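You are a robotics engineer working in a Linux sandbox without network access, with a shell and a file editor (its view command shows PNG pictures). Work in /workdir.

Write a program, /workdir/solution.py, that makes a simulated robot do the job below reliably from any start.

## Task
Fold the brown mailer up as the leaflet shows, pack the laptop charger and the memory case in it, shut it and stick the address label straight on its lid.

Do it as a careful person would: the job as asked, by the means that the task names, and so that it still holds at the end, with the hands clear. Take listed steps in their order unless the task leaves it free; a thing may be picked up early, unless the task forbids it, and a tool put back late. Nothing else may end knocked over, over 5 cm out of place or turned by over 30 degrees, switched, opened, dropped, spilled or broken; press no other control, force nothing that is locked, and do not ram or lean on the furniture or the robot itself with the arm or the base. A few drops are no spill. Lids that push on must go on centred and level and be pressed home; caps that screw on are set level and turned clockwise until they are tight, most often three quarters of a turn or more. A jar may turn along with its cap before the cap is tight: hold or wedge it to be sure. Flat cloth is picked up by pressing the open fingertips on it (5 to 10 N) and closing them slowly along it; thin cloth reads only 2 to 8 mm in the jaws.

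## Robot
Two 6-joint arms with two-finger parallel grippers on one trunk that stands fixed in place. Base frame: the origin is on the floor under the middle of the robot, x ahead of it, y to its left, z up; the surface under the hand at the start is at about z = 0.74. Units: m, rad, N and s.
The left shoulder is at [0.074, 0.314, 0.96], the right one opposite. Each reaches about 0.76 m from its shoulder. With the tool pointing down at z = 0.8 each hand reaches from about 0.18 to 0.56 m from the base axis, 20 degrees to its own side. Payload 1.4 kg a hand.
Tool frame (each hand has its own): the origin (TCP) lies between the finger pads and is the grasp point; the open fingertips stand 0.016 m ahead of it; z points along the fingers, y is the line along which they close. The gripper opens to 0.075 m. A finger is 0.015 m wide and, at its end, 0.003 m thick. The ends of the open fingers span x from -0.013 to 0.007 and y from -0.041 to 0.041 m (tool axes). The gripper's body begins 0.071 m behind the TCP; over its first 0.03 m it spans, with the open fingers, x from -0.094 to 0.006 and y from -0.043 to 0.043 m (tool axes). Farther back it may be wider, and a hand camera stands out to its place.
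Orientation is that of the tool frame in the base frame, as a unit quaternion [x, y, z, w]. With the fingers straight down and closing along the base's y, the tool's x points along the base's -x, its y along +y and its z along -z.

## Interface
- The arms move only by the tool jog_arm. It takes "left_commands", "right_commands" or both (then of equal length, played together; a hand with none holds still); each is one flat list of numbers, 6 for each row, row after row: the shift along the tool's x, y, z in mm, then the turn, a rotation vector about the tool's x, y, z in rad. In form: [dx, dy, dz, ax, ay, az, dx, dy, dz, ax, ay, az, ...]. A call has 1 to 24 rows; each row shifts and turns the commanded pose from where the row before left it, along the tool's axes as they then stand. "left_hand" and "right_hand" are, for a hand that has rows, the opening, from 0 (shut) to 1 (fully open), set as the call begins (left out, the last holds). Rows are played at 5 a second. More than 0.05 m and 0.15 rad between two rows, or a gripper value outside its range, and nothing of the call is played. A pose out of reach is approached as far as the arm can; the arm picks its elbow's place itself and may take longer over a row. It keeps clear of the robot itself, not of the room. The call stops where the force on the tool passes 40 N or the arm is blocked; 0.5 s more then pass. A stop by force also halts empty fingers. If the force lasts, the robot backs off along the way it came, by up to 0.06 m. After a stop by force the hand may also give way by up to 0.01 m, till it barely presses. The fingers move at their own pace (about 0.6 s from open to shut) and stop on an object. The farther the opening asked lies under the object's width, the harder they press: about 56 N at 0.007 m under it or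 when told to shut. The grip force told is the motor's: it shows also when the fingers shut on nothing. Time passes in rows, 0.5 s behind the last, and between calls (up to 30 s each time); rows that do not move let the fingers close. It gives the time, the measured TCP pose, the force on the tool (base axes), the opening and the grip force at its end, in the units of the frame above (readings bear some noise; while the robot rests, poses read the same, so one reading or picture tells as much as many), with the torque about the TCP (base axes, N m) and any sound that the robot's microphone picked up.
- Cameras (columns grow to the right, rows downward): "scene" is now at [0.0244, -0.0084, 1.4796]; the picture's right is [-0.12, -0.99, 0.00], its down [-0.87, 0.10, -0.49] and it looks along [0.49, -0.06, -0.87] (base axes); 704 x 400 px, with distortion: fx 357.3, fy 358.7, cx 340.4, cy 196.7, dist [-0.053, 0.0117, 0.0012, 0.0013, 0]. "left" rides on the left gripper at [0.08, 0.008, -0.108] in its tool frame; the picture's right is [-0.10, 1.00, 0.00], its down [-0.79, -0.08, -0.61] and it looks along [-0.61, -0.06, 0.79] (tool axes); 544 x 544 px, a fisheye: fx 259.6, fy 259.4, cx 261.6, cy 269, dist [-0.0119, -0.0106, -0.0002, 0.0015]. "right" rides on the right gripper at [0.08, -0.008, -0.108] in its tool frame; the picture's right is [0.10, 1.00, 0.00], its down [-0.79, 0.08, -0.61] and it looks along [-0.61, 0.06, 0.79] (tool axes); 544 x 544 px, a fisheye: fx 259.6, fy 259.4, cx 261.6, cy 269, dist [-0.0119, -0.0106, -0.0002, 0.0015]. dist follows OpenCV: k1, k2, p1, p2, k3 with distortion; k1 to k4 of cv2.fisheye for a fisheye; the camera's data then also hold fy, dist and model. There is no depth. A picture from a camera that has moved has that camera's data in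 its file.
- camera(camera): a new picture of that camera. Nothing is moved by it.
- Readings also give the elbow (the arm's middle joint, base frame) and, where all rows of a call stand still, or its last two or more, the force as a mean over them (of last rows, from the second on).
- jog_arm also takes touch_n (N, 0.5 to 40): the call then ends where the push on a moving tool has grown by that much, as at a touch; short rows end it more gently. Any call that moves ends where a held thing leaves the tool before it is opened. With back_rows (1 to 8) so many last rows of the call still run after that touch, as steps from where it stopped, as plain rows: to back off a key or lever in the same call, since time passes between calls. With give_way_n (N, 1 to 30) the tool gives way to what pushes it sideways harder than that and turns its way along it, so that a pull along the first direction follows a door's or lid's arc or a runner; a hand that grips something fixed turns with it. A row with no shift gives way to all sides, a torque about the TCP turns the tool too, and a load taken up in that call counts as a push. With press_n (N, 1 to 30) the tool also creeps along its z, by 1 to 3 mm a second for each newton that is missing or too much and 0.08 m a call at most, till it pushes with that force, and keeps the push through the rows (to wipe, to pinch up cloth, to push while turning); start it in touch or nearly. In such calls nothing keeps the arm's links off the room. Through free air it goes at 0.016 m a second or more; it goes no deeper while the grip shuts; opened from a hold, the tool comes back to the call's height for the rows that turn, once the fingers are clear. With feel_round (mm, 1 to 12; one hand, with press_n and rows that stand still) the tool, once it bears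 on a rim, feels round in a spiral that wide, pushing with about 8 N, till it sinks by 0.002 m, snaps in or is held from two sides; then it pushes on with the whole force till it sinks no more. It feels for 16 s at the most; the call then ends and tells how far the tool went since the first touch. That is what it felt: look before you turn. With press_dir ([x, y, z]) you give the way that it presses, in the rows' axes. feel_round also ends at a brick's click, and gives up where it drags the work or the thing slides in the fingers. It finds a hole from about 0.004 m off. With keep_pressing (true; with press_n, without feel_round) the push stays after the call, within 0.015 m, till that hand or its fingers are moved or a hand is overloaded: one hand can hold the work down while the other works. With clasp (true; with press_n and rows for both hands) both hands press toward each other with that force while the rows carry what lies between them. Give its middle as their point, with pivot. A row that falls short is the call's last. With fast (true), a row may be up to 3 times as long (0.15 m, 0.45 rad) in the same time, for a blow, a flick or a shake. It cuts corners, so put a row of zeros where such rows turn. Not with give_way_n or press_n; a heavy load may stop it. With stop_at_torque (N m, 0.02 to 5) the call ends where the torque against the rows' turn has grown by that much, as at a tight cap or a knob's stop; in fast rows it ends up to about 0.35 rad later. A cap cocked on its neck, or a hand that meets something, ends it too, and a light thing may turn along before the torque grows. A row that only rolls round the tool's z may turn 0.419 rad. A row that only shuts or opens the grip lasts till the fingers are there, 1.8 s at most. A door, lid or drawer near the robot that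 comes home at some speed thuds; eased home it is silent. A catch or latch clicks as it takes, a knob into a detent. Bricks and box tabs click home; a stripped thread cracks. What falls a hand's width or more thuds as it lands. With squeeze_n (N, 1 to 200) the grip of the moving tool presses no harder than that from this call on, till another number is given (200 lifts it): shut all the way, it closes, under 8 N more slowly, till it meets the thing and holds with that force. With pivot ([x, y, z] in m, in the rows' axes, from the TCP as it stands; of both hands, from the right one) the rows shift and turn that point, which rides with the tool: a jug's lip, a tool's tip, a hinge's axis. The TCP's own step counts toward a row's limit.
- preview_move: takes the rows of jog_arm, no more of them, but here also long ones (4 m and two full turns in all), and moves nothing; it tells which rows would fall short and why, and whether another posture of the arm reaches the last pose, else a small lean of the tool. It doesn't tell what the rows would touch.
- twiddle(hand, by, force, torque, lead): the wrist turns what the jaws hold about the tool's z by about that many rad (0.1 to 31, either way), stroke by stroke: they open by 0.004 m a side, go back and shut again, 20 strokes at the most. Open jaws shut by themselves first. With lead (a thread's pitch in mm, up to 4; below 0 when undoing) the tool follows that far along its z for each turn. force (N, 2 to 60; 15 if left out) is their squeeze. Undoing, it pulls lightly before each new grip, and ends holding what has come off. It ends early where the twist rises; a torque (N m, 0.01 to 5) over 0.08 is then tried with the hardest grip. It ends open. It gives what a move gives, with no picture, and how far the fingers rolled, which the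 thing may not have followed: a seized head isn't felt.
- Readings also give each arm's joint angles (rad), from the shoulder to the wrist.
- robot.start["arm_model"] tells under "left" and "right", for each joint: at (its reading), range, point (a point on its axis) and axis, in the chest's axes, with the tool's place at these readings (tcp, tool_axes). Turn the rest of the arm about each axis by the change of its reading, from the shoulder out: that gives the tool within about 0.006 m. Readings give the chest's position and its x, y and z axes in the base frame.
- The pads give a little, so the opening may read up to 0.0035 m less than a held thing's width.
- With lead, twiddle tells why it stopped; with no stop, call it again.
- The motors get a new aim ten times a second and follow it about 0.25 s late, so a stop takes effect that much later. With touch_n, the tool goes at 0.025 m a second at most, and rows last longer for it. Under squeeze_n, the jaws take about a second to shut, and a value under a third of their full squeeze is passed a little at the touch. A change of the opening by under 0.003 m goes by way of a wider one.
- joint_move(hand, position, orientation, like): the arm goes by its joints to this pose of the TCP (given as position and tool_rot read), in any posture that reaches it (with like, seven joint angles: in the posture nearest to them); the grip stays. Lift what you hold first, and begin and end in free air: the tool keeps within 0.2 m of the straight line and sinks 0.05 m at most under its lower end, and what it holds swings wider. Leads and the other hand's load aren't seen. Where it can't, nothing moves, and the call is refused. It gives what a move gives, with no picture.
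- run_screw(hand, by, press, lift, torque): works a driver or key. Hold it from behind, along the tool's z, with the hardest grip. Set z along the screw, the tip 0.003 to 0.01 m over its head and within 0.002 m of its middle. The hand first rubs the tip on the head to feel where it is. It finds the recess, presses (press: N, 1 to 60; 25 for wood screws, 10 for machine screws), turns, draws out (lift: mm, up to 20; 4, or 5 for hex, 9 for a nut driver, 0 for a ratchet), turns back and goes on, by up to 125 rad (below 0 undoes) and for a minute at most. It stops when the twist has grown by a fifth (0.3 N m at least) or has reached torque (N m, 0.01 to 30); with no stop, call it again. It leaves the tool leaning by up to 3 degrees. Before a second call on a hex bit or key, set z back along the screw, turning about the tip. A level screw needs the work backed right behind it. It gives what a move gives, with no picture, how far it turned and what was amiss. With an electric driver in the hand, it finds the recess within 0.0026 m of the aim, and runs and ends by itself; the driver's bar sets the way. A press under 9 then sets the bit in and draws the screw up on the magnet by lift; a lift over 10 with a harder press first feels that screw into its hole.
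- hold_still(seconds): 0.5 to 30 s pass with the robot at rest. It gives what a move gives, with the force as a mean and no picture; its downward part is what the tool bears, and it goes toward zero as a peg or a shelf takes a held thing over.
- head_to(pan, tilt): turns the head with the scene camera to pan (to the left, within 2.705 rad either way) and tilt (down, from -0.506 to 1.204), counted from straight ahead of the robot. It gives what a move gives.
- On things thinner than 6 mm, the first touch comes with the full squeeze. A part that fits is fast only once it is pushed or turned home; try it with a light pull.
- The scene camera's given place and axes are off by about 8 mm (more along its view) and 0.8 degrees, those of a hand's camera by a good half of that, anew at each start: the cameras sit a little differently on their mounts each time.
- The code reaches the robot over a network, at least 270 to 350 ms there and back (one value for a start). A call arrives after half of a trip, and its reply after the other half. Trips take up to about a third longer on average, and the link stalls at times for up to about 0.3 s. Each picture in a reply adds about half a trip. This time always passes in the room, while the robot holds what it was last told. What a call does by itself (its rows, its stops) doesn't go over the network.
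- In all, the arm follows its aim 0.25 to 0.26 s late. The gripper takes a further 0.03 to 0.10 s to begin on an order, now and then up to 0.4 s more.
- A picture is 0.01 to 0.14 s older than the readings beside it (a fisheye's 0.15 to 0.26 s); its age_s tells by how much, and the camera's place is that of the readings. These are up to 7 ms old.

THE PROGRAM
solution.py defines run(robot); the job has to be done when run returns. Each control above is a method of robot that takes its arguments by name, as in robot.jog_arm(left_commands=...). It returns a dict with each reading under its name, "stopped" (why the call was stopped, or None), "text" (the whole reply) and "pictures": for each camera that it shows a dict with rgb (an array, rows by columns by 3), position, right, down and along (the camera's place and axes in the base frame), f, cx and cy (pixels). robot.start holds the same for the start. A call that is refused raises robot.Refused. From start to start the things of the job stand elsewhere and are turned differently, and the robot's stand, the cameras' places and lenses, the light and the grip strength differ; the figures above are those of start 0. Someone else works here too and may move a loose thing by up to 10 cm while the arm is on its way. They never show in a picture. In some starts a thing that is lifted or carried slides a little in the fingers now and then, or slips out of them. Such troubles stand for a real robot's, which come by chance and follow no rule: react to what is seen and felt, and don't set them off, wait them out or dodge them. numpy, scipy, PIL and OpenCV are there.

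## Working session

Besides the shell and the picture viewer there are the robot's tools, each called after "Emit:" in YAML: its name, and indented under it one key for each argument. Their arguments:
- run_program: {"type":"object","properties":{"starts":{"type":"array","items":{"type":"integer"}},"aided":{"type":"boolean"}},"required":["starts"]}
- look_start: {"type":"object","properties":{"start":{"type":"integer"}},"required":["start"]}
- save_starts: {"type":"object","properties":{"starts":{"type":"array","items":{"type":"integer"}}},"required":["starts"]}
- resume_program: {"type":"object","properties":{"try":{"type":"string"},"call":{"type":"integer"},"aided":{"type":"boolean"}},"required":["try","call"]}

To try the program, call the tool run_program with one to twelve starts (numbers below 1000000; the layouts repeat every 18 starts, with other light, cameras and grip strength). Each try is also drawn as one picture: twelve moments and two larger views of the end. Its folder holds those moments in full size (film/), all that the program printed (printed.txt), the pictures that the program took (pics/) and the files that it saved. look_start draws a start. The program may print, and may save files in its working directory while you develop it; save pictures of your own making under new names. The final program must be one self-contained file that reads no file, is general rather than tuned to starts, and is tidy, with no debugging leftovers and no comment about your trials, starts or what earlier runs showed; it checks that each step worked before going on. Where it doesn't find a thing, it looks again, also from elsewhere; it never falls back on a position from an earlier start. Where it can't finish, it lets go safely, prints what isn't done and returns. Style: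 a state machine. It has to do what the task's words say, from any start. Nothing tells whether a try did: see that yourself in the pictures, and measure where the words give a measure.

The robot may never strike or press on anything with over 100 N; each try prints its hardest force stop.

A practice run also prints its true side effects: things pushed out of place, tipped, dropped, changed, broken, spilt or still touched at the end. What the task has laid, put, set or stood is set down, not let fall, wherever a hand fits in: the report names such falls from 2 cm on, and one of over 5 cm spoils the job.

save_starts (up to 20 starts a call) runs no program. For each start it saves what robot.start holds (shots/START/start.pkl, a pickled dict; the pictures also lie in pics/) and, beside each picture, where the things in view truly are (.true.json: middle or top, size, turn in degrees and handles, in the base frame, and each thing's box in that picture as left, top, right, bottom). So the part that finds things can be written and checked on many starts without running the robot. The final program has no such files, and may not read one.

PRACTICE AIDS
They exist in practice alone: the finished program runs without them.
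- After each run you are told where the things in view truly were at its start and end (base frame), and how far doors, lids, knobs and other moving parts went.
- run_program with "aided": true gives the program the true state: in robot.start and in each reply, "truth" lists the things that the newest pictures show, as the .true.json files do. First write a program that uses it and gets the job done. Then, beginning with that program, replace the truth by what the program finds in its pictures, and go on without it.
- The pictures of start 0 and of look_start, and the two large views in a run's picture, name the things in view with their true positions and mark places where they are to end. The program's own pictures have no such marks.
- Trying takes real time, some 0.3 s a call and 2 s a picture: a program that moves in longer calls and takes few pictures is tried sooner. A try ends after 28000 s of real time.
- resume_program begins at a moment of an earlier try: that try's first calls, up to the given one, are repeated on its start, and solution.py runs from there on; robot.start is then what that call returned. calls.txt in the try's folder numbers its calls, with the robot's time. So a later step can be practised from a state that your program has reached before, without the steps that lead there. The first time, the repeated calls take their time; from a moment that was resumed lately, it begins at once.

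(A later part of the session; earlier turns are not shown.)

View /workdir/tmp/a.png

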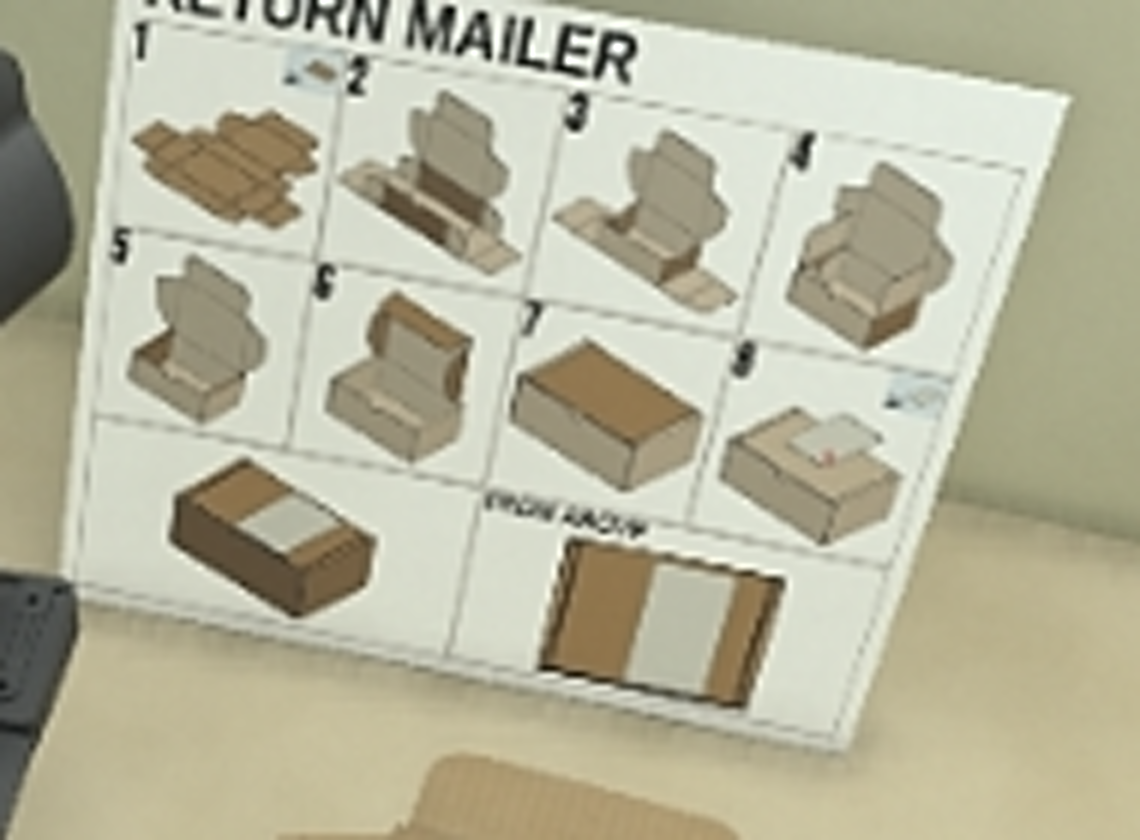

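View /workdir/tmp/b.png

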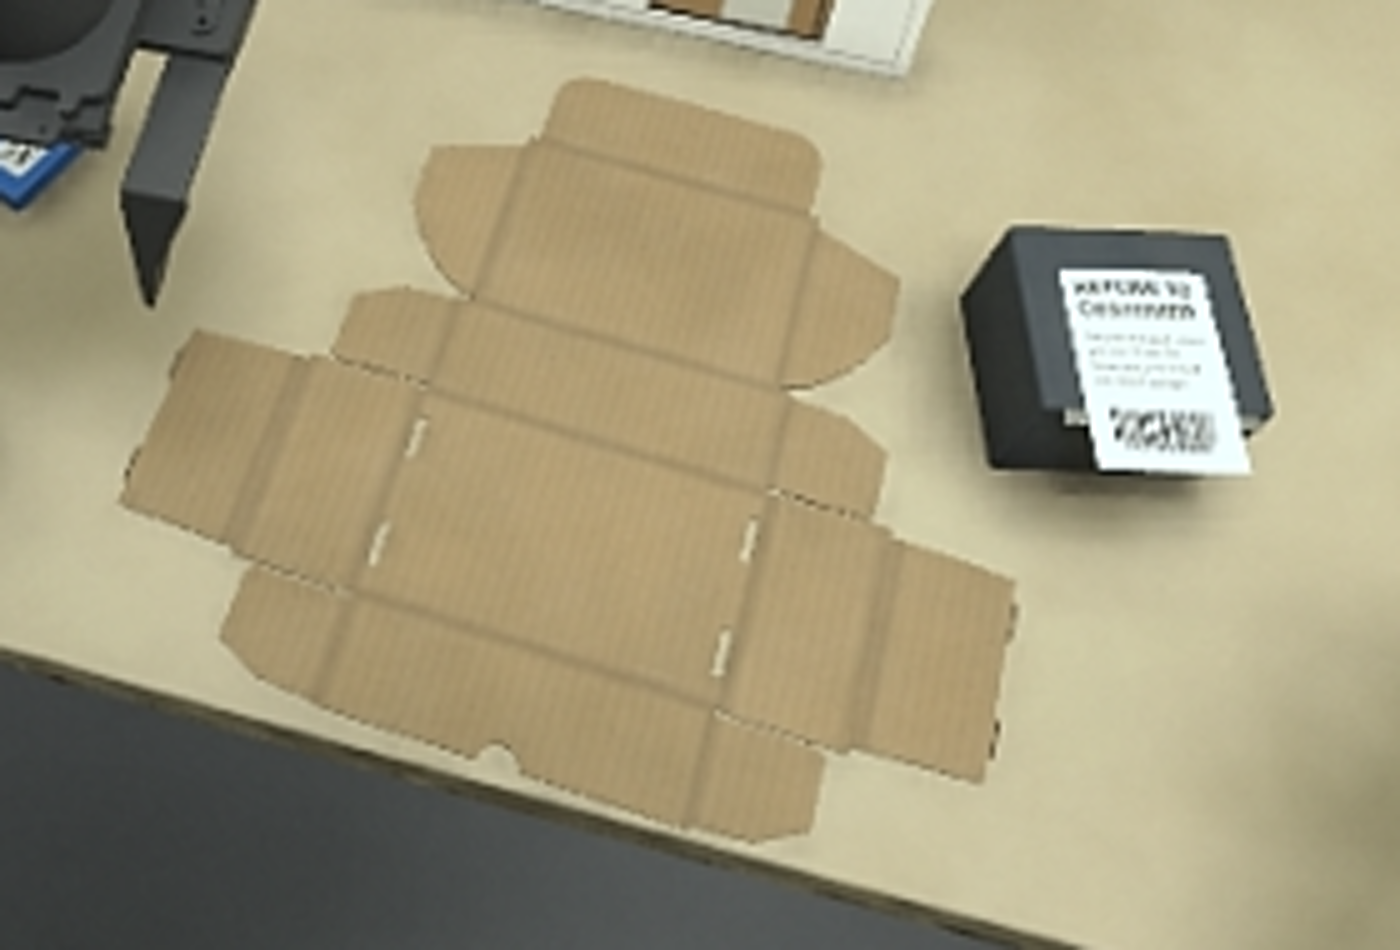

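```bash
cd /workdir; cat > tmp/geo.py <<'E'
import json,numpy as np,collections,pickle
P=collections.defaultdict(list)
names=set()
for i in range(18):
    T={}
    for c in ['scene','left','right']:
        for x in json.load(open(f'shots/{i}/pics/000_{c}.true.json'))['things']: T[x['name']]=x
    names|=set(T)
    m=T['brown mailer']
    s=pickle.load(open(f'shots/{i}/start.pkl','rb'))
    print(i,[(n[:8],T[n]['centre'],T[n]['yaw']) for n in ('brown mailer','address label','label feeder','memory case','laptop charger') if n in T], m['size'], T.get('new keyboard',{}).get('yaw'),T.get('new keyboard',{}).get('centre'))
    a=np.radians(m['yaw']);R=np.array([[np.cos(a),np.sin(a),0],[-np.sin(a),np.cos(a),0],[0,0,1]])
    c=np.array(m['centre'])
    for n,x in T.items():
        if n.startswith('brown mailer '):
            P[n].append({k:np.round(R@(np.array(x[k]).ravel()-(c if k!='axis' else 0)),4) for k in('centre','top','handles','pivot','axis') if k in x}|{k:x[k] for k in ('shut_open','size') if k in x})
for n in sorted(P):
    print(n,len(P[n]),{k:np.round(np.mean([p[k] for p in P[n]],0),4).tolist() for k in P[n][0]})
print(names)
E
python3 tmp/geo.py
```

```text
0 [('brown ma', [0.357, 0.085, 0.741], -102.0), ('address ', [0.578, -0.356, 0.815], -89.0), ('memory c', [0.593, 0.279, 0.748], -109.0), ('laptop c', [0.408, 0.353, 0.751], -169.0)] [0.196, 0.123, 0.003] None None
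1 [('brown ma', [0.348, -0.062, 0.741], -86.0), ('address ', [0.531, -0.383, 0.815], -54.0), ('memory c', [0.437, 0.191, 0.748], -78.0), ('laptop c', [0.444, 0.371, 0.751], -114.0)] [0.196, 0.123, 0.003] None None
2 [('brown ma', [0.37, 0.094, 0.741], -96.0), ('address ', [0.473, -0.351, 0.815], -107.0), ('memory c', [0.338, 0.434, 0.748], 150.0), ('laptop c', [0.578, 0.259, 0.751], 10.0)] [0.196, 0.123, 0.003] None None
3 [('brown ma', [0.324, -0.01, 0.741], -95.0), ('address ', [0.456, -0.393, 0.815], -114.0), ('memory c', [0.579, 0.231, 0.748], -113.0), ('laptop c', [0.433, 0.318, 0.751], 170.0)] [0.196, 0.123, 0.003] None None
4 [('brown ma', [0.29, -0.079, 0.741], -70.0), ('address ', [0.382, -0.42, 0.815], -112.0), ('memory c', [0.454, 0.22, 0.748], -92.0), ('laptop c', [0.298, 0.228, 0.751], 104.0)] [0.196, 0.123, 0.003] None None
5 [('brown ma', [0.313, 0.056, 0.741], -111.0), ('address ', [0.527, -0.374, 0.815], -65.0), ('memory c', [0.296, 0.442, 0.748], 133.0), ('laptop c', [0.483, 0.305, 0.751], 129.0)] [0.196, 0.123, 0.003] None None
6 [('brown ma', [0.33, 0.011, 0.741], -59.0), ('address ', [0.458, -0.285, 0.815], -122.0), ('memory c', [0.512, 0.415, 0.748], -2.0), ('laptop c', [0.321, 0.405, 0.751], -98.0)] [0.196, 0.123, 0.003] None None
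7 [('brown ma', [0.314, -0.12, 0.741], -119.0), ('address ', [0.322, -0.479, 0.815], -105.0), ('memory c', [0.301, 0.26, 0.748], 20.0), ('laptop c', [0.405, 0.26, 0.751], 109.0)] [0.196, 0.123, 0.003] None None
8 [('brown ma', [0.374, -0.097, 0.741], -117.0), ('address ', [0.533, -0.454, 0.815], -59.0), ('memory c', [0.614, 0.098, 0.748], -122.0), ('laptop c', [0.419, 0.242, 0.751], -92.0)] [0.196, 0.123, 0.003] None None
9 [('brown ma', [0.329, -0.032, 0.741], -98.0), ('address ', [0.417, -0.379, 0.815], -112.0), ('memory c', [0.336, 0.338, 0.748], -9.0), ('laptop c', [0.198, 0.213, 0.751], -81.0)] [0.196, 0.123, 0.003] None None
10 [('brown ma', [0.312, 0.046, 0.741], -92.0), ('address ', [0.524, -0.251, 0.815], -73.0), ('memory c', [0.615, 0.363, 0.748], -148.0), ('laptop c', [0.317, 0.352, 0.751], 79.0)] [0.196, 0.123, 0.003] None None
11 [('brown ma', [0.386, -0.082, 0.741], -67.0), ('address ', [0.528, -0.433, 0.815], -108.0), ('memory c', [0.604, 0.167, 0.748], 61.0), ('laptop c', [0.465, 0.315, 0.751], 36.0)] [0.196, 0.123, 0.003] None None
12 [('brown ma', [0.325, -0.125, 0.741], -83.0), ('address ', [0.413, -0.418, 0.815], -85.0), ('memory c', [0.615, 0.172, 0.748], 120.0), ('laptop c', [0.367, 0.224, 0.751], 43.0)] [0.196, 0.123, 0.003] None None
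13 [('brown ma', [0.391, 0.05, 0.741], -77.0), ('address ', [0.536, -0.323, 0.815], -64.0), ('memory c', [0.533, 0.315, 0.748], -70.0), ('laptop c', [0.37, 0.407, 0.751], 101.0)] [0.196, 0.123, 0.003] None None
14 [('brown ma', [0.348, -0.074, 0.741], -61.0), ('address ', [0.453, -0.389, 0.815], -107.0), ('memory c', [0.547, 0.222, 0.748], -37.0), ('laptop c', [0.4, 0.309, 0.751], 65.0)] [0.196, 0.123, 0.003] None None
15 [('brown ma', [0.346, -0.087, 0.741], -104.0), ('address ', [0.425, -0.426, 0.815], -72.0), ('memory c', [0.3, 0.357, 0.748], 176.0), ('laptop c', [0.339, 0.267, 0.751], -154.0)] [0.196, 0.123, 0.003] None None
16 [('brown ma', [0.334, -0.023, 0.741], -93.0), ('address ', [0.476, -0.287, 0.815], -76.0), ('label fe', [0.501, -0.281, 0.777], -76.0), ('memory c', [0.493, 0.331, 0.748], -21.0), ('laptop c', [0.292, 0.352, 0.751], -82.0)] [0.196, 0.123, 0.003] 0.0 [0.41, -0.565, 0.751]
17 [('brown ma', [0.356, -0.06, 0.741], -108.0), ('address ', [0.496, -0.39, 0.815], -64.0), ('memory c', [0.37, 0.271, 0.748], -109.0), ('laptop c', [0.618, 0.205, 0.751], -58.0)] [0.196, 0.123, 0.003] None None
brown mailer back wall 11 {'centre': [-0.0002, 0.0931, 0.0], 'pivot': [0.0002, 0.0614, 0.0], 'axis': [1.001, 0.0013, 0.0], 'shut_open': [90.0, 0.0]}
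brown mailer front wall 17 {'centre': [-0.0001, -0.0929, 0.0001], 'pivot': [0.0001, -0.0616, 0.0001], 'axis': [-1.0006, -0.0013, 0.0], 'shut_open': [90.0, 0.0]}
brown mailer inside 18 {'top': [0.0001, 0.0038, 0.002], 'size': [0.152, 0.096]}
brown mailer left back ear 8 {'centre': [-0.1227, 0.0914, 0.0], 'handles': [-0.1446, 0.0873, 0.0], 'pivot': [-0.0951, 0.0934, 0.0], 'axis': [-0.0031, 0.9999, 0.0], 'shut_open': [90.0, 0.0]}
brown mailer left front ear 15 {'centre': [-0.1223, -0.0917, 0.0001], 'handles': [-0.1444, -0.0879, 0.0001], 'pivot': [-0.0948, -0.0939, 0.0001], 'axis': [-0.001, 1.0001, 0.0], 'shut_open': [90.0, 0.0]}
brown mailer left inner wall 13 {'centre': [-0.1991, -0.0002, 0.0], 'handles': [-0.2223, -0.0004, 0.0], 'pivot': [-0.1681, -0.0002, 0.0], 'axis': [-0.0024, 1.0, 0.0], 'shut_open': [90.0, 0.0]}
brown mailer left lid wing 3 {'centre': [-0.111, 0.1852, 0.0], 'handles': [-0.1338, 0.1978, 0.0], 'pivot': [-0.0873, 0.1823, 0.0], 'axis': [-0.0057, 1.0022, 0.0], 'shut_open': [90.0, 0.0]}
brown mailer left outer wall 16 {'centre': [-0.13, -0.0003, 0.0], 'pivot': [-0.0983, -0.0001, 0.0], 'axis': [-0.0011, 1.0004, 0.0], 'shut_open': [90.0, 0.0]}
brown mailer left wall top 14 {'centre': [-0.1648, -0.0001, 0.0], 'pivot': [-0.1612, -0.0002, 0.0], 'axis': [-0.0021, 1.0, 0.0], 'shut_open': [90.0, 0.0]}
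brown mailer lid 1 {'centre': [0.0004, 0.1843, 0.0], 'pivot': [-0.0005, 0.1243, 0.0], 'axis': [1.0018, -0.0058, 0.0], 'shut_open': [90.0, 0.0]}
brown mailer right back ear 15 {'centre': [0.1224, 0.0916, 0.0], 'handles': [0.1444, 0.0876, 0.0], 'pivot': [0.095, 0.0935, 0.0], 'axis': [0.0005, -1.0006, 0.0], 'shut_open': [90.0, 0.0]}
brown mailer right front ear 16 {'centre': [0.1225, -0.0919, 0.0001], 'handles': [0.1444, -0.0878, 0.0001], 'pivot': [0.095, -0.0939, 0.0001], 'axis': [0.0009, -1.0005, 0.0], 'shut_open': [90.0, 0.0]}
brown mailer right inner wall 16 {'centre': [0.1992, -0.0002, 0.0], 'handles': [0.2224, -0.0002, 0.0], 'pivot': [0.168, -0.0002, 0.0001], 'axis': [0.0006, -1.0006, 0.0], 'shut_open': [90.0, 0.0]}
brown mailer right lid wing 3 {'centre': [0.111, 0.1846, 0.0], 'handles': [0.1333, 0.1978, 0.0], 'pivot': [0.0874, 0.1822, 0.0], 'axis': [-0.0001, -1.0012, 0.0], 'shut_open': [90.0, 0.0]}
brown mailer right outer wall 17 {'centre': [0.1301, -0.0001, 0.0001], 'pivot': [0.0983, -0.0001, 0.0001], 'axis': [0.0013, -1.0006, 0.0], 'shut_open': [90.0, 0.0]}
brown mailer right wall top 17 {'centre': [0.1649, -0.0001, 0.0001], 'pivot': [0.1613, -0.0002, 0.0001], 'axis': [0.0013, -1.0006, 0.0], 'shut_open': [90.0, 0.0]}
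{'brown mailer left lid wing', 'brown mailer left back ear', 'brown mailer right outer wall', 'laptop charger', 'yellow lead', 'brown mailer front wall', 'steel bracket', 'brown mailer lid', 'address label', 'brown mailer left outer wall', 'label feeder', 'red lead', 'brown mailer left front ear', 'brown mailer back wall', 'orange plug', 'brown mailer right wall top', 'brown mailer right front ear', 'brown mailer left wall top', 'brown mailer', 'brown mailer right back ear', 'brown mailer left inner wall', 'brown mailer inside', 'yellow plug', 'brown mailer right inner wall', 'memory case', 'new keyboard', 'red plug', 'brown mailer right lid wing', 'retaining cap'}
```

```bash
cd /workdir; cat > solution.py <<'E'
import numpy as np, time, pickle
from scipy.spatial.transform import Rotation as Rot
def pose(r,h): return np.array(r[h+'_position']), Rot.from_quat(r[h+'_tool_rot'])
def rows(p0,R0,p1,R1,step=0.04,ang=0.13):
    rv=(R0.inv()*R1).as_rotvec()
    n=int(max(1,np.ceil(np.linalg.norm(p1-p0)/step),np.ceil(np.linalg.norm(rv)/ang)))
    out=[];R=R0
    for i in range(n):
        out+=list(R.inv().apply((p1-p0)/n)*1000)+list(rv/n)
        R=R*Rot.from_rotvec(rv/n)
    return [float(x) for x in out]
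def run(robot):
    r=robot.start
    print(r.keys())
    C={h:pose(r,h) for h in('left','right')}
    def go(h,p,R,**k):
        p=np.array(p,float)
        a=rows(*C[h],p,R)
        for i in range(0,len(a),144):
            r=robot.jog_arm(**{h+'_commands':a[i:i+144]},**k)
        C[h]=(p,R)
        q,Q=pose(r,h)
        print(h,'t',r['t'],'err',np.round((q-p)*1000,1),np.round(np.degrees((Q*R.inv()).as_rotvec()),1),r['stopped'],list(r['pictures']),r[h+'_joint angles'],r[h+'_ft_force'])
        return r
    D=Rot.from_quat([0,1,0,0])
    r=go('left',[0.3,0.45,1.0],D)
    print(r['text']); print(r.keys())
    r=go('right',[0.3,-0.45,1.0],D)
    r=robot.head_to(pan=0,tilt=1.0); print(r['text'],list(r['pictures']))
    r=robot.camera(camera='scene'); print(r['text'],list(r['pictures']),r.keys())
    print(r.get('truth'))
    # leaflet
    Rl=Rot.from_euler('y',-35,degrees=True)*D
    r=go('right',[0.62,-0.03,0.92],Rl)
    robot.camera(camera='right')
    Rl=Rot.from_euler('y',-10,degrees=True)*D
    r=go('right',[0.62,-0.03,0.87],Rl)
    robot.camera(camera='right')
    r=go('right',[0.35,-0.03,0.95],D)
    robot.camera(camera='right')
    r=go('right',[0.30,-0.03,0.85],D,right_hand=0)
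    robot.camera(camera='right')
    print(robot.preview_move(right_commands=[0,0,0,0,0,3.0]))
    # look at the right gripper from the left
    r=go('right',[0.35,-0.03,0.9],D)
    Rl=Rot.from_euler('z',-90,degrees=True)*Rot.from_euler('y',-50,degrees=True)*D
    r=go('left',[0.35,0.10,0.9],Rl)
    robot.camera(camera='left');robot.camera(camera='scene')
    r=go('right',[0.35,-0.03,0.9],Rot.from_euler('z',90,degrees=True)*D)
    robot.camera(camera='left');robot.camera(camera='scene')
    r=go('right',[0.35,-0.03,0.9],Rot.from_euler('z',90,degrees=True)*D,right_hand=1)
    r=robot.hold_still(seconds=1)
    robot.camera(camera='left');robot.camera(camera='scene')
E
```

```text
(no output)
```

Emit:
run_program:
  starts: [16]
  aided: true

```text
start 16: the program ran to its end; ended at 31 s after 24 calls; force stops 0; side effects: none; picture: runs/003_start16/film.png
truly, at the start (base frame, m): brown mailer middle [0.334, -0.023, 0.741], turned -93.0 degrees; laptop charger middle [0.292, 0.352, 0.751], turned -82.0 degrees; brown mailer inside top [0.338, -0.023, 0.743], turned -93.0 degrees; memory case middle [0.493, 0.331, 0.748], turned -21.0 degrees; address label middle [0.476, -0.287, 0.815], turned -76.0 degrees; new keyboard middle [0.41, -0.565, 0.751], turned 0.0 degrees; retaining cap middle [0.431, -0.696, 0.767], turned -90.0 degrees; brown mailer left inner wall middle [0.345, 0.176, 0.741], turned to 0.0 degrees (shut 90.0, open 0.0); brown mailer left front ear middle [0.249, 0.104, 0.741], turned to -0.0 degrees (shut 90.0, open 0.0); brown mailer left wall top middle [0.343, 0.142, 0.741], turned to 0.0 degrees (shut 90.0, open 0.0); brown mailer left outer wall middle [0.341, 0.107, 0.741], turned to 0.0 degrees (shut 90.0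, open 0.0); label feeder middle [0.501, -0.281, 0.777], turned -76.0 degrees; steel bracket middle [0.475, -0.707, 0.765], turned -90.0 degrees; retaining cap middle [0.519, -0.696, 0.767], turned -90.0 degrees; brown mailer right inner wall middle [0.323, -0.222, 0.741], turned to 0.0 degrees (shut 90.0, open 0.0); brown mailer left back ear middle [0.432, 0.094, 0.741], turned to 0.0 degrees (shut 90.0, open 0.0)
truly, at the end (base frame, m): brown mailer middle [0.334, -0.023, 0.741], turned -93.0 degrees; laptop charger middle [0.292, 0.352, 0.751], turned -82.0 degrees; brown mailer inside top [0.338, -0.023, 0.743], turned -93.0 degrees; memory case middle [0.493, 0.331, 0.748], turned -21.0 degrees; address label middle [0.476, -0.287, 0.815], turned -76.0 degrees; brown mailer right outer wall middle [0.327, -0.153, 0.741], turned to 0.0 degrees (shut 90.0, open 0.0); brown mailer front wall middle [0.241, -0.018, 0.741], turned to 0.0 degrees (shut 90.0, open 0.0); brown mailer back wall middle [0.427, -0.028, 0.741], turned to -0.0 degrees (shut 90.0, open 0.0); brown mailer left outer wall middle [0.341, 0.107, 0.741], turned to 0.0 degrees (shut 90.0, open 0.0); brown mailer right front ear middle [0.236, -0.14, 0.741], turned to -0.0 degrees (shut 90.0, open 0.0); brown mailer left wall top middle [0.343, 0.142, 0.741], turned to 0.0 degrees (shut 90.0, open 0.0); brown mailer right wall top middle [0.325, -0.187, 0.741], turned to 0.0 degrees (shut 90.0, open 0.0); brown mailer right back ear middle [0.419, -0.15, 0.741], turned to 0.0 degrees (shut 90.0, open 0.0); brown mailer left inner wall middle [0.345, 0.176, 0.741], turned to 0.0 degrees (shut 90.0, open 0.0); brown mailer left back ear middle [0.432, 0.094, 0.741], turned to 0.0 degrees (shut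 90.0, open 0.0); brown mailer left front ear middle [0.249, 0.104, 0.741], turned to -0.0 degrees (shut 90.0, open 0.0)
truly, parts that move: brown mailer left inner wall turns from 90 (shut) to 0 (open) degrees: 0 at the start, 0 to 0 on the way, 0 at the end; brown mailer left front ear turns from 90 (shut) to 0 (open) degrees: -0 at the start, -0 to -0 on the way, -0 at the end; brown mailer left wall top turns from 90 (shut) to 0 (open) degrees: 0 at the start, 0 to 0 on the way, 0 at the end; brown mailer left outer wall turns from 90 (shut) to 0 (open) degrees: 0 at the start, 0 to 0 on the way, 0 at the end; brown mailer right inner wall turns from 90 (shut) to 0 (open) degrees: 0 at the start, 0 to 0 on the way, 0 at the end; brown mailer left back ear turns from 90 (shut) to 0 (open) degrees: 0 at the start, 0 to 0 on the way, 0 at the end; brown mailer right wall top turns from 90 (shut) to 0 (open) degrees: 0 at the start, 0 to 0 on the way, 0 at the end; brown mailer tuck flap turns from 90 (shut) to 0 (open) degrees: -0 at the start, -0 to -0 on the way, -0 at the end
0.0], 'pivot': [0.329, -0.121, 0.741], 'now': 0.0, 'shut_open': [90.0, 0.0]}, {'name': 'brown mailer right front ear', 'centre': [0.236, -0.14, 0.741], 'handles': [[0.238, -0.162, 0.741]], 'moves': 'turns', 'axis': [-1.0, 0.05, 0.0], 'pivot': [0.235, -0.112, 0.741], 'now': -0.0, 'shut_open': [90.0, 0.0]}, {'name': 'brown mailer right wall top', 'centre': [0.325, -0.187, 0.741], 'moves': 'turns', 'axis': [-1.0, 0.05, 0.0], 'pivot': [0.325, -0.184, 0.741], 'now': 0.0, 'shut_open': [90.0, 0.0]}, {'name': 'brown mailer back wall', 'centre': [0.427, -0.028, 0.741], 'moves': 'turns', 'axis': [-0.05, -1.0, 0.0], 'pivot': [0.395, -0.026, 0.741], 'now': -0.0, 'shut_open': [90.0, 0.0]}, {'name': 'brown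 mailer right back ear', 'centre': [0.419, -0.15, 0.741], 'handles': [[0.414, -0.172, 0.741]], 'moves': 'turns', 'axis': [-1.0, 0.05, 0.0], 'pivot': [0.422, -0.123, 0.741], 'now': 0.0, 'shut_open': [90.0, 0.0]}, {'name': 'brown mailer right inner wall', 'centre': [0.323, -0.222, 0.741], 'handles': [[0.322, -0.245, 0.741]], 'moves': 'turns', 'axis': [-1.0, 0.05, 0.0], 'pivot': [0.325, -0.191, 0.741], 'now': 0.0, 'shut_open': [90.0, 0.0]}, {'name': 'brown mailer left outer wall', 'centre': [0.341, 0.107, 0.741], 'moves': 'turns', 'axis': [1.0, -0.05, 0.0], 'pivot': [0.339, 0.075, 0.741], 'now': 0.0, 'shut_open': [90.0, 0.0]}, {'name': 'brown mailer left front ear', 'centre': [0.249, 0.104, 0.741], 'handles': [[0.254, 0.126, 0.741]], 'moves': 'turns', 'axis': [1.0, -0.05, 0.0], 'pivot': [0.245, 0.077, 0.741], 'now': -0.0, 'shut_open': [90.0, 0.0]}, {'name': 'brown mailer left back ear', 'centre': [0.432, 0.094, 0.741], 'handles': [[0.429, 0.117, 0.741]], 'moves': 'turns', 'axis': [1.0, -0.05, 0.0], 'pivot': [0.433, 0.067, 0.741], 'now': 0.0, 'shut_open': [90.0, 0.0]}, {'name': 'brown mailer left wall top', 'centre': [0.343, 0.142, 0.741], 'moves': 'turns', 'axis': [1.0, -0.05, 0.0], 'pivot': [0.343, 0.138, 0.741], 'now': 0.0, 'shut_open': [90.0, 0.0]}], 'pictures': {}}
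right t 17.4 err [-22.8 -35.9 -46.7] [ -0.2 -21.7   0. ] None [] [0.761, 0.297, 0.0, 1.998, 0.569, 1.831, 0.723] [-0.1, 0.6, -1.5]
left t 21.1 err [ 0.5  0.1 -2.4] [0.1 0.1 0.3] None [] [0.335, 0.134, 0.0, 2.147, 0.485, 0.764, -1.068] [-2.0, 1.0, 0.0]
right t 25.6 err [-21.8 -36.3 -46.7] [ -0.  -21.5  -0.4] None [] [0.929, 0.358, 0.0, 1.983, 0.572, 1.869, -0.67] [1.0, 1.7, -0.4]
right t 28.0 err [-21.9 -36.9 -46.9] [ -0.2 -21.6  -0.2] None [] [0.93, 0.358, 0.0, 1.984, 0.572, 1.873, -0.674] [0.2, 0.6, -0.3]
```

```bash
cd /workdir; ls -R runs/003_start16; cut -c1-400 runs/003_start16/printed.txt; cat runs/003_start16/calls.txt | cut -c1-200
```

```text
runs/003_start16:
calls.txt
film
film.png
pics
printed.txt
solution.py

runs/003_start16/film:
00_0s.png
01_5s.png
02_5s.png
03_10s.png
04_16s.png
05_21s.png
06_21s.png
07_22s.png
08_26s.png
09_31s.png
10_31s.png
11_31s.png

runs/003_start16/pics:
000_left.json
000_left.png
000_right.json
000_right.png
000_scene.json
000_scene.png
004_scene.json
004_scene.png
006_right.json
006_right.png
009_right.json
009_right.png
011_right.json
011_right.png
013_right.json
013_right.png
019_left.json
019_left.png
020_scene.json
020_scene.png
022_left.json
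022_left.png
023_scene.json
023_scene.png
026_left.json
026_left.png
027_scene.json
027_scene.png
dict_keys(['stopped', 'text', 't', 'left_position', 'left_tool_rot', 'left_ft_force', 'left_wrist_torque', 'left_gripper_width', 'left_gripper_force', 'left_joint angles', 'left_elbow', 'right_position', 'right_tool_rot', 'right_ft_force', 'right_wrist_torque', 'right_gripper_width', 'right_gripper_force', 'right_joint angles', 'right_elbow', 'chest position', 'chest axes', 'head pan, tilt', 'trut
left t 2.1 err [-2.2 -1.8  2.8] [0.2 0.5 0.2] None [] [-0.48, 0.185, 0.0, 1.534, 1.428, 1.578, -0.476] [1.4, 0.1, -0.4]
t: 2.1
left_position: [0.2978, 0.4482, 1.0028]
left_tool_rot: [-0.002, 1.0, 0.002, -0.004]
left_ft_force: [1.4, 0.1, -0.4]
left_wrist_torque: [0.02, 0.06, 0.06]
left_gripper_width: 0.0751
left_gripper_force: 0.2
left_joint angles: [-0.48, 0.185, 0.0, 1.534, 1.428, 1.578, -0.476]
left_elbow: [0.1209, 0.332, 1.2201]
right_position: [0.3553, -0.4822, 0.9528]
right_tool_rot: [0.001, 1.0, -0.006, 0.001]
right_ft_force: [0.3, -0.1, 0.4]
right_wrist_torque: [0.0, -0.02, 0.04]
right_gripper_width: 0.0751
right_gripper_force: 0.1
right_joint angles: [-0.489, 0.435, 0.0, 1.4, 1.299, 1.581, -0.487]
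right_elbow: [0.1761, -0.362, 1.1992]
left joints allow a turn about the tool's z of: [1.571, -2.618]
chest position: [0.0, 0.0001, 0.96]
chest axes: [[1.0, 0.0, 0.0], [0.0, 1.0, 0.0], [0.0, 0.0, 1.0]]
head pan, tilt: [0.276, 1.107]
dict_keys(['stopped', 'text', 't', 'left_position', 'left_tool_rot', 'left_ft_force', 'left_wrist_torque', 'left_gripper_width', 'left_gripper_force', 'left_joint angles', 'left_elbow', 'right_position', 'right_tool_rot', 'right_ft_force', 'right_wrist_torque', 'right_gripper_width', 'right_gripper_force', 'right_joint angles', 'right_elbow', "left joints allow a turn about the tool's z of", 'ches
right t 3.4 err [ 0.2 -0.4 -1.1] [-0.5 -0.2 -0.2] None [] [-0.485, 0.185, 0.0, 1.546, 1.403, 1.576, -0.482] [1.7, -1.1, 0.9]
t: 4.9
left_position: [0.2989, 0.4476, 1.0026]
left_tool_rot: [-0.001, 1.0, 0.0, -0.001]
left_ft_force: [0.1, 0.1, 0.7]
left_wrist_torque: [0.01, 0.02, 0.02]
left_gripper_width: 0.0751
left_gripper_force: 0.0
left_joint angles: [-0.48, 0.185, 0.0, 1.534, 1.426, 1.571, -0.478]
left_elbow: [0.1209, 0.332, 1.2201]
right_position: [0.3001, -0.4505, 0.9989]
right_tool_rot: [0.002, 1.0, -0.004, 0.001]
right_ft_force: [-0.5, -0.6, 0.4]
right_wrist_torque: [0.01, 0.01, 0.0]
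right_gripper_width: 0.0751
right_gripper_force: 0.0
right_joint angles: [-0.485, 0.185, 0.0, 1.546, 1.403, 1.576, -0.482]
right_elbow: [0.121, -0.332, 1.2191]
chest position: [0.0, 0.0001, 0.96]
chest axes: [[1.0, 0.0, 0.0], [0.0, 1.0, 0.0], [0.0, 0.0, 1.0]]
head pan, tilt: [0.0, 1.0] []
taken ['scene'] dict_keys(['stopped', 'text', 'taken', 'truth', 'pictures'])
[{'name': 'brown mailer', 'centre': [0.334, -0.023, 0.741], 'size': [0.196, 0.123, 0.003], 'yaw': -93.0, 'tilt': 0, 'foot_top_z': [0.74, 0.743]}, {'name': 'laptop charger', 'centre': [0.292, 0.352, 0.751], 'size': [0.105, 0.044, 0.022], 'yaw': -82.0, 'tilt': 0, 'foot_top_z': [0.74, 0.762]}, {'name': 'brown mailer inside', 'top': [0.338, -0.023, 0.743], 'size': [0.152, 0.096], 'yaw': -93.0}, {'name
right t 8.8 err [-26.7 -39.3  16. ] [ 0.6  2.1 -0. ] None [] [0.447, 1.145, 0.0, 0.281, 1.185, 1.801, 0.389] [0.1, 0.9, -0.3]
right t 10.4 err [-30.6 -39.   52.5] [ -0.4 -21.2   0.1] None [] [0.449, 1.155, 0.0, 0.307, 1.182, 1.801, 0.389] [2.6, 1.2, -0.9]
right t 13.3 err [-39.1 -35.6 -49.8] [  0.1 -21.6   0.1] None [] [0.792, 0.185, 0.0, 1.937, 0.747, 1.834, 0.754] [3.3, 2.0, 0.5]
right t 15.3 err [  2.7 -35.9 -59.1] [  0.1 -21.8   0.2] None [] [0.812, 0.382, 0.0, 2.18, 0.307, 1.841, 0.771] [-0.1, -0.6, 1.5]
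{'stopped': None, 'text': 'right hand would fall short: row 1 (row 1: joint 6 at its end (1 is at the shoulder); short by 0.002 m and 1.693 rad; no clear posture reaches the last pose from here; it does with the tool turned by [-0.489, -0.07, -0.192] rad about the base axes)', 'right hand would fall short': 'row 1 (row 1: joint 6 at its end (1 is at the shoulder); short by 0.002 m and 1.693 rad; n
right t 17.4 err [-22.8 -35.9 -46.7] [ -0.2 -21.7   0. ] None [] [0.761, 0.297, 0.0, 1.998, 0.569, 1.831, 0.723] [-0.1, 0.6, -1.5]
left t 21.1 err [ 0.5  0.1 -2.4] [0.1 0.1 0.3] None [] [0.335, 0.134, 0.0, 2.147, 0.485, 0.764, -1.068] [-2.0, 1.0, 0.0]
right t 25.6 err [-21.8 -36.3 -46.7] [ -0.  -21.5  -0.4] None [] [0.929, 0.358, 0.0, 1.983, 0.572, 1.869, -0.67] [1.0, 1.7, -0.4]
right t 28.0 err [-21.9 -36.9 -46.9] [ -0.2 -21.6  -0.2] None [] [0.93, 0.358, 0.0, 1.984, 0.572, 1.873, -0.674] [0.2, 0.6, -0.3]
1 2.1 s jog_arm
2 3.4 s jog_arm
3 4.9 s head_to
4 5.2 s camera
5 8.8 s jog_arm
6 9.2 s camera
7 10.4 s jog_arm
8 10.8 s camera
9 13.3 s jog_arm
10 13.7 s camera
11 15.3 s jog_arm
12 15.7 s camera
13 16.2 s preview_move
14 17.4 s jog_arm
15 21.1 s jog_arm
16 21.4 s camera
17 21.9 s camera
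18 25.6 s jog_arm
19 25.9 s camera
20 26.4 s camera
21 28.0 s jog_arm
22 29.9 s hold_still
23 30.2 s camera
24 30.7 s camera
```

View /workdir/runs/003_start16/film.png

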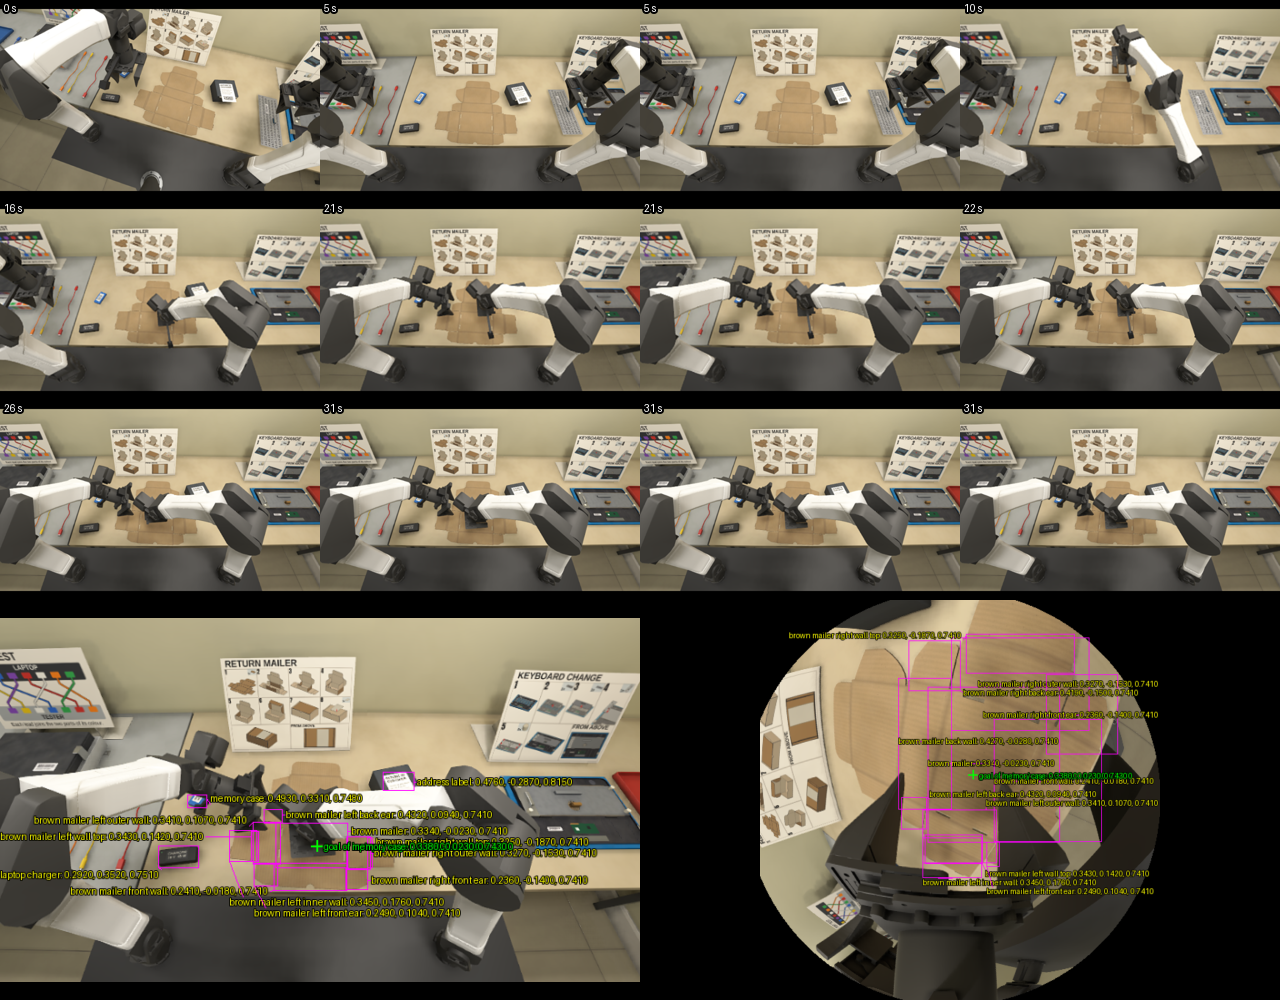

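```bash
cd /workdir; cat > tmp/mont.py <<'E'
import sys,cv2,numpy as np,glob,os
def mont(files,out,cols=3,scale=1.0):
    ims=[]
    for f in files:
        im=cv2.imread(f)
        im=cv2.resize(im,None,fx=scale,fy=scale,interpolation=cv2.INTER_CUBIC if scale>1 else cv2.INTER_AREA)
        cv2.putText(im,os.path.basename(f)[:-4],(5,18),0,0.6,(0,0,255),2); ims.append(im)
    H=max(i.shape[0] for i in ims);W=max(i.shape[1] for i in ims)
    rows=(len(ims)+cols-1)//cols
    M=np.zeros((rows*H,cols*W,3),np.uint8)
    for k,i in enumerate(ims): M[k//cols*H:k//cols*H+i.shape[0],k%cols*W:k%cols*W+i.shape[1]]=i
    cv2.imwrite(out,M)
if __name__=='__main__':
    mont(sys.argv[3:],'/workdir/tmp/a.png',int(sys.argv[1]),float(sys.argv[2]))
E
cd runs/003_start16/pics; python3 /workdir/tmp/mont.py 3 1.2 006_right.png 009_right.png 011_right.png 013_right.png 019_left.png 026_left.png; grep -n "would fall" ../printed.txt | cut -c1-1500
```

```text
52:{'stopped': None, 'text': 'right hand would fall short: row 1 (row 1: joint 6 at its end (1 is at the shoulder); short by 0.002 m and 1.693 rad; no clear posture reaches the last pose from here; it does with the tool turned by [-0.489, -0.07, -0.192] rad about the base axes)', 'right hand would fall short': 'row 1 (row 1: joint 6 at its end (1 is at the shoulder); short by 0.002 m and 1.693 rad; no clear posture reaches the last pose from here; it does with the tool turned by [-0.489, -0.07, -0.192] rad about the base axes)', 'truth': [{'name': 'brown mailer', 'centre': [0.334, -0.023, 0.741], 'size': [0.196, 0.123, 0.003], 'yaw': -93.0, 'tilt': 0, 'foot_top_z': [0.74, 0.743]}, {'name': 'laptop charger', 'centre': [0.292, 0.352, 0.751], 'size': [0.105, 0.044, 0.022], 'yaw': -82.0, 'tilt': 0, 'foot_top_z': [0.74, 0.762]}, {'name': 'brown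 mailer inside', 'top': [0.338, -0.023, 0.743], 'size': [0.152, 0.096], 'yaw': -93.0}, {'name': 'memory case', 'centre': [0.493, 0.331, 0.748], 'size': [0.082, 0.042, 0.016], 'yaw': -21.0, 'tilt': 0, 'foot_top_z': [0.74, 0.756]}, {'name': 'address label', 'centre': [0.476, -0.287, 0.815], 'size': [0.076, 0.114, 0.0], 'yaw': -76.0, 'tilt': 0, 'foot_top_z': [0.814, 0.816]}, {'name': 'brown mailer front wall', 'centre': [0.241, -0.018, 0.741], 'moves': 'turns', 'axis': [0.05, 1.0, 0.0], 'pivot': [0.272, -0.019, 0.741], 'now': 0.0, 'shut_open': [90.0, 0.0]}, {'name': 'brown mailer right outer wall', 'centre': [0.327, -0.153, 0.741], 'moves': 'tu
```

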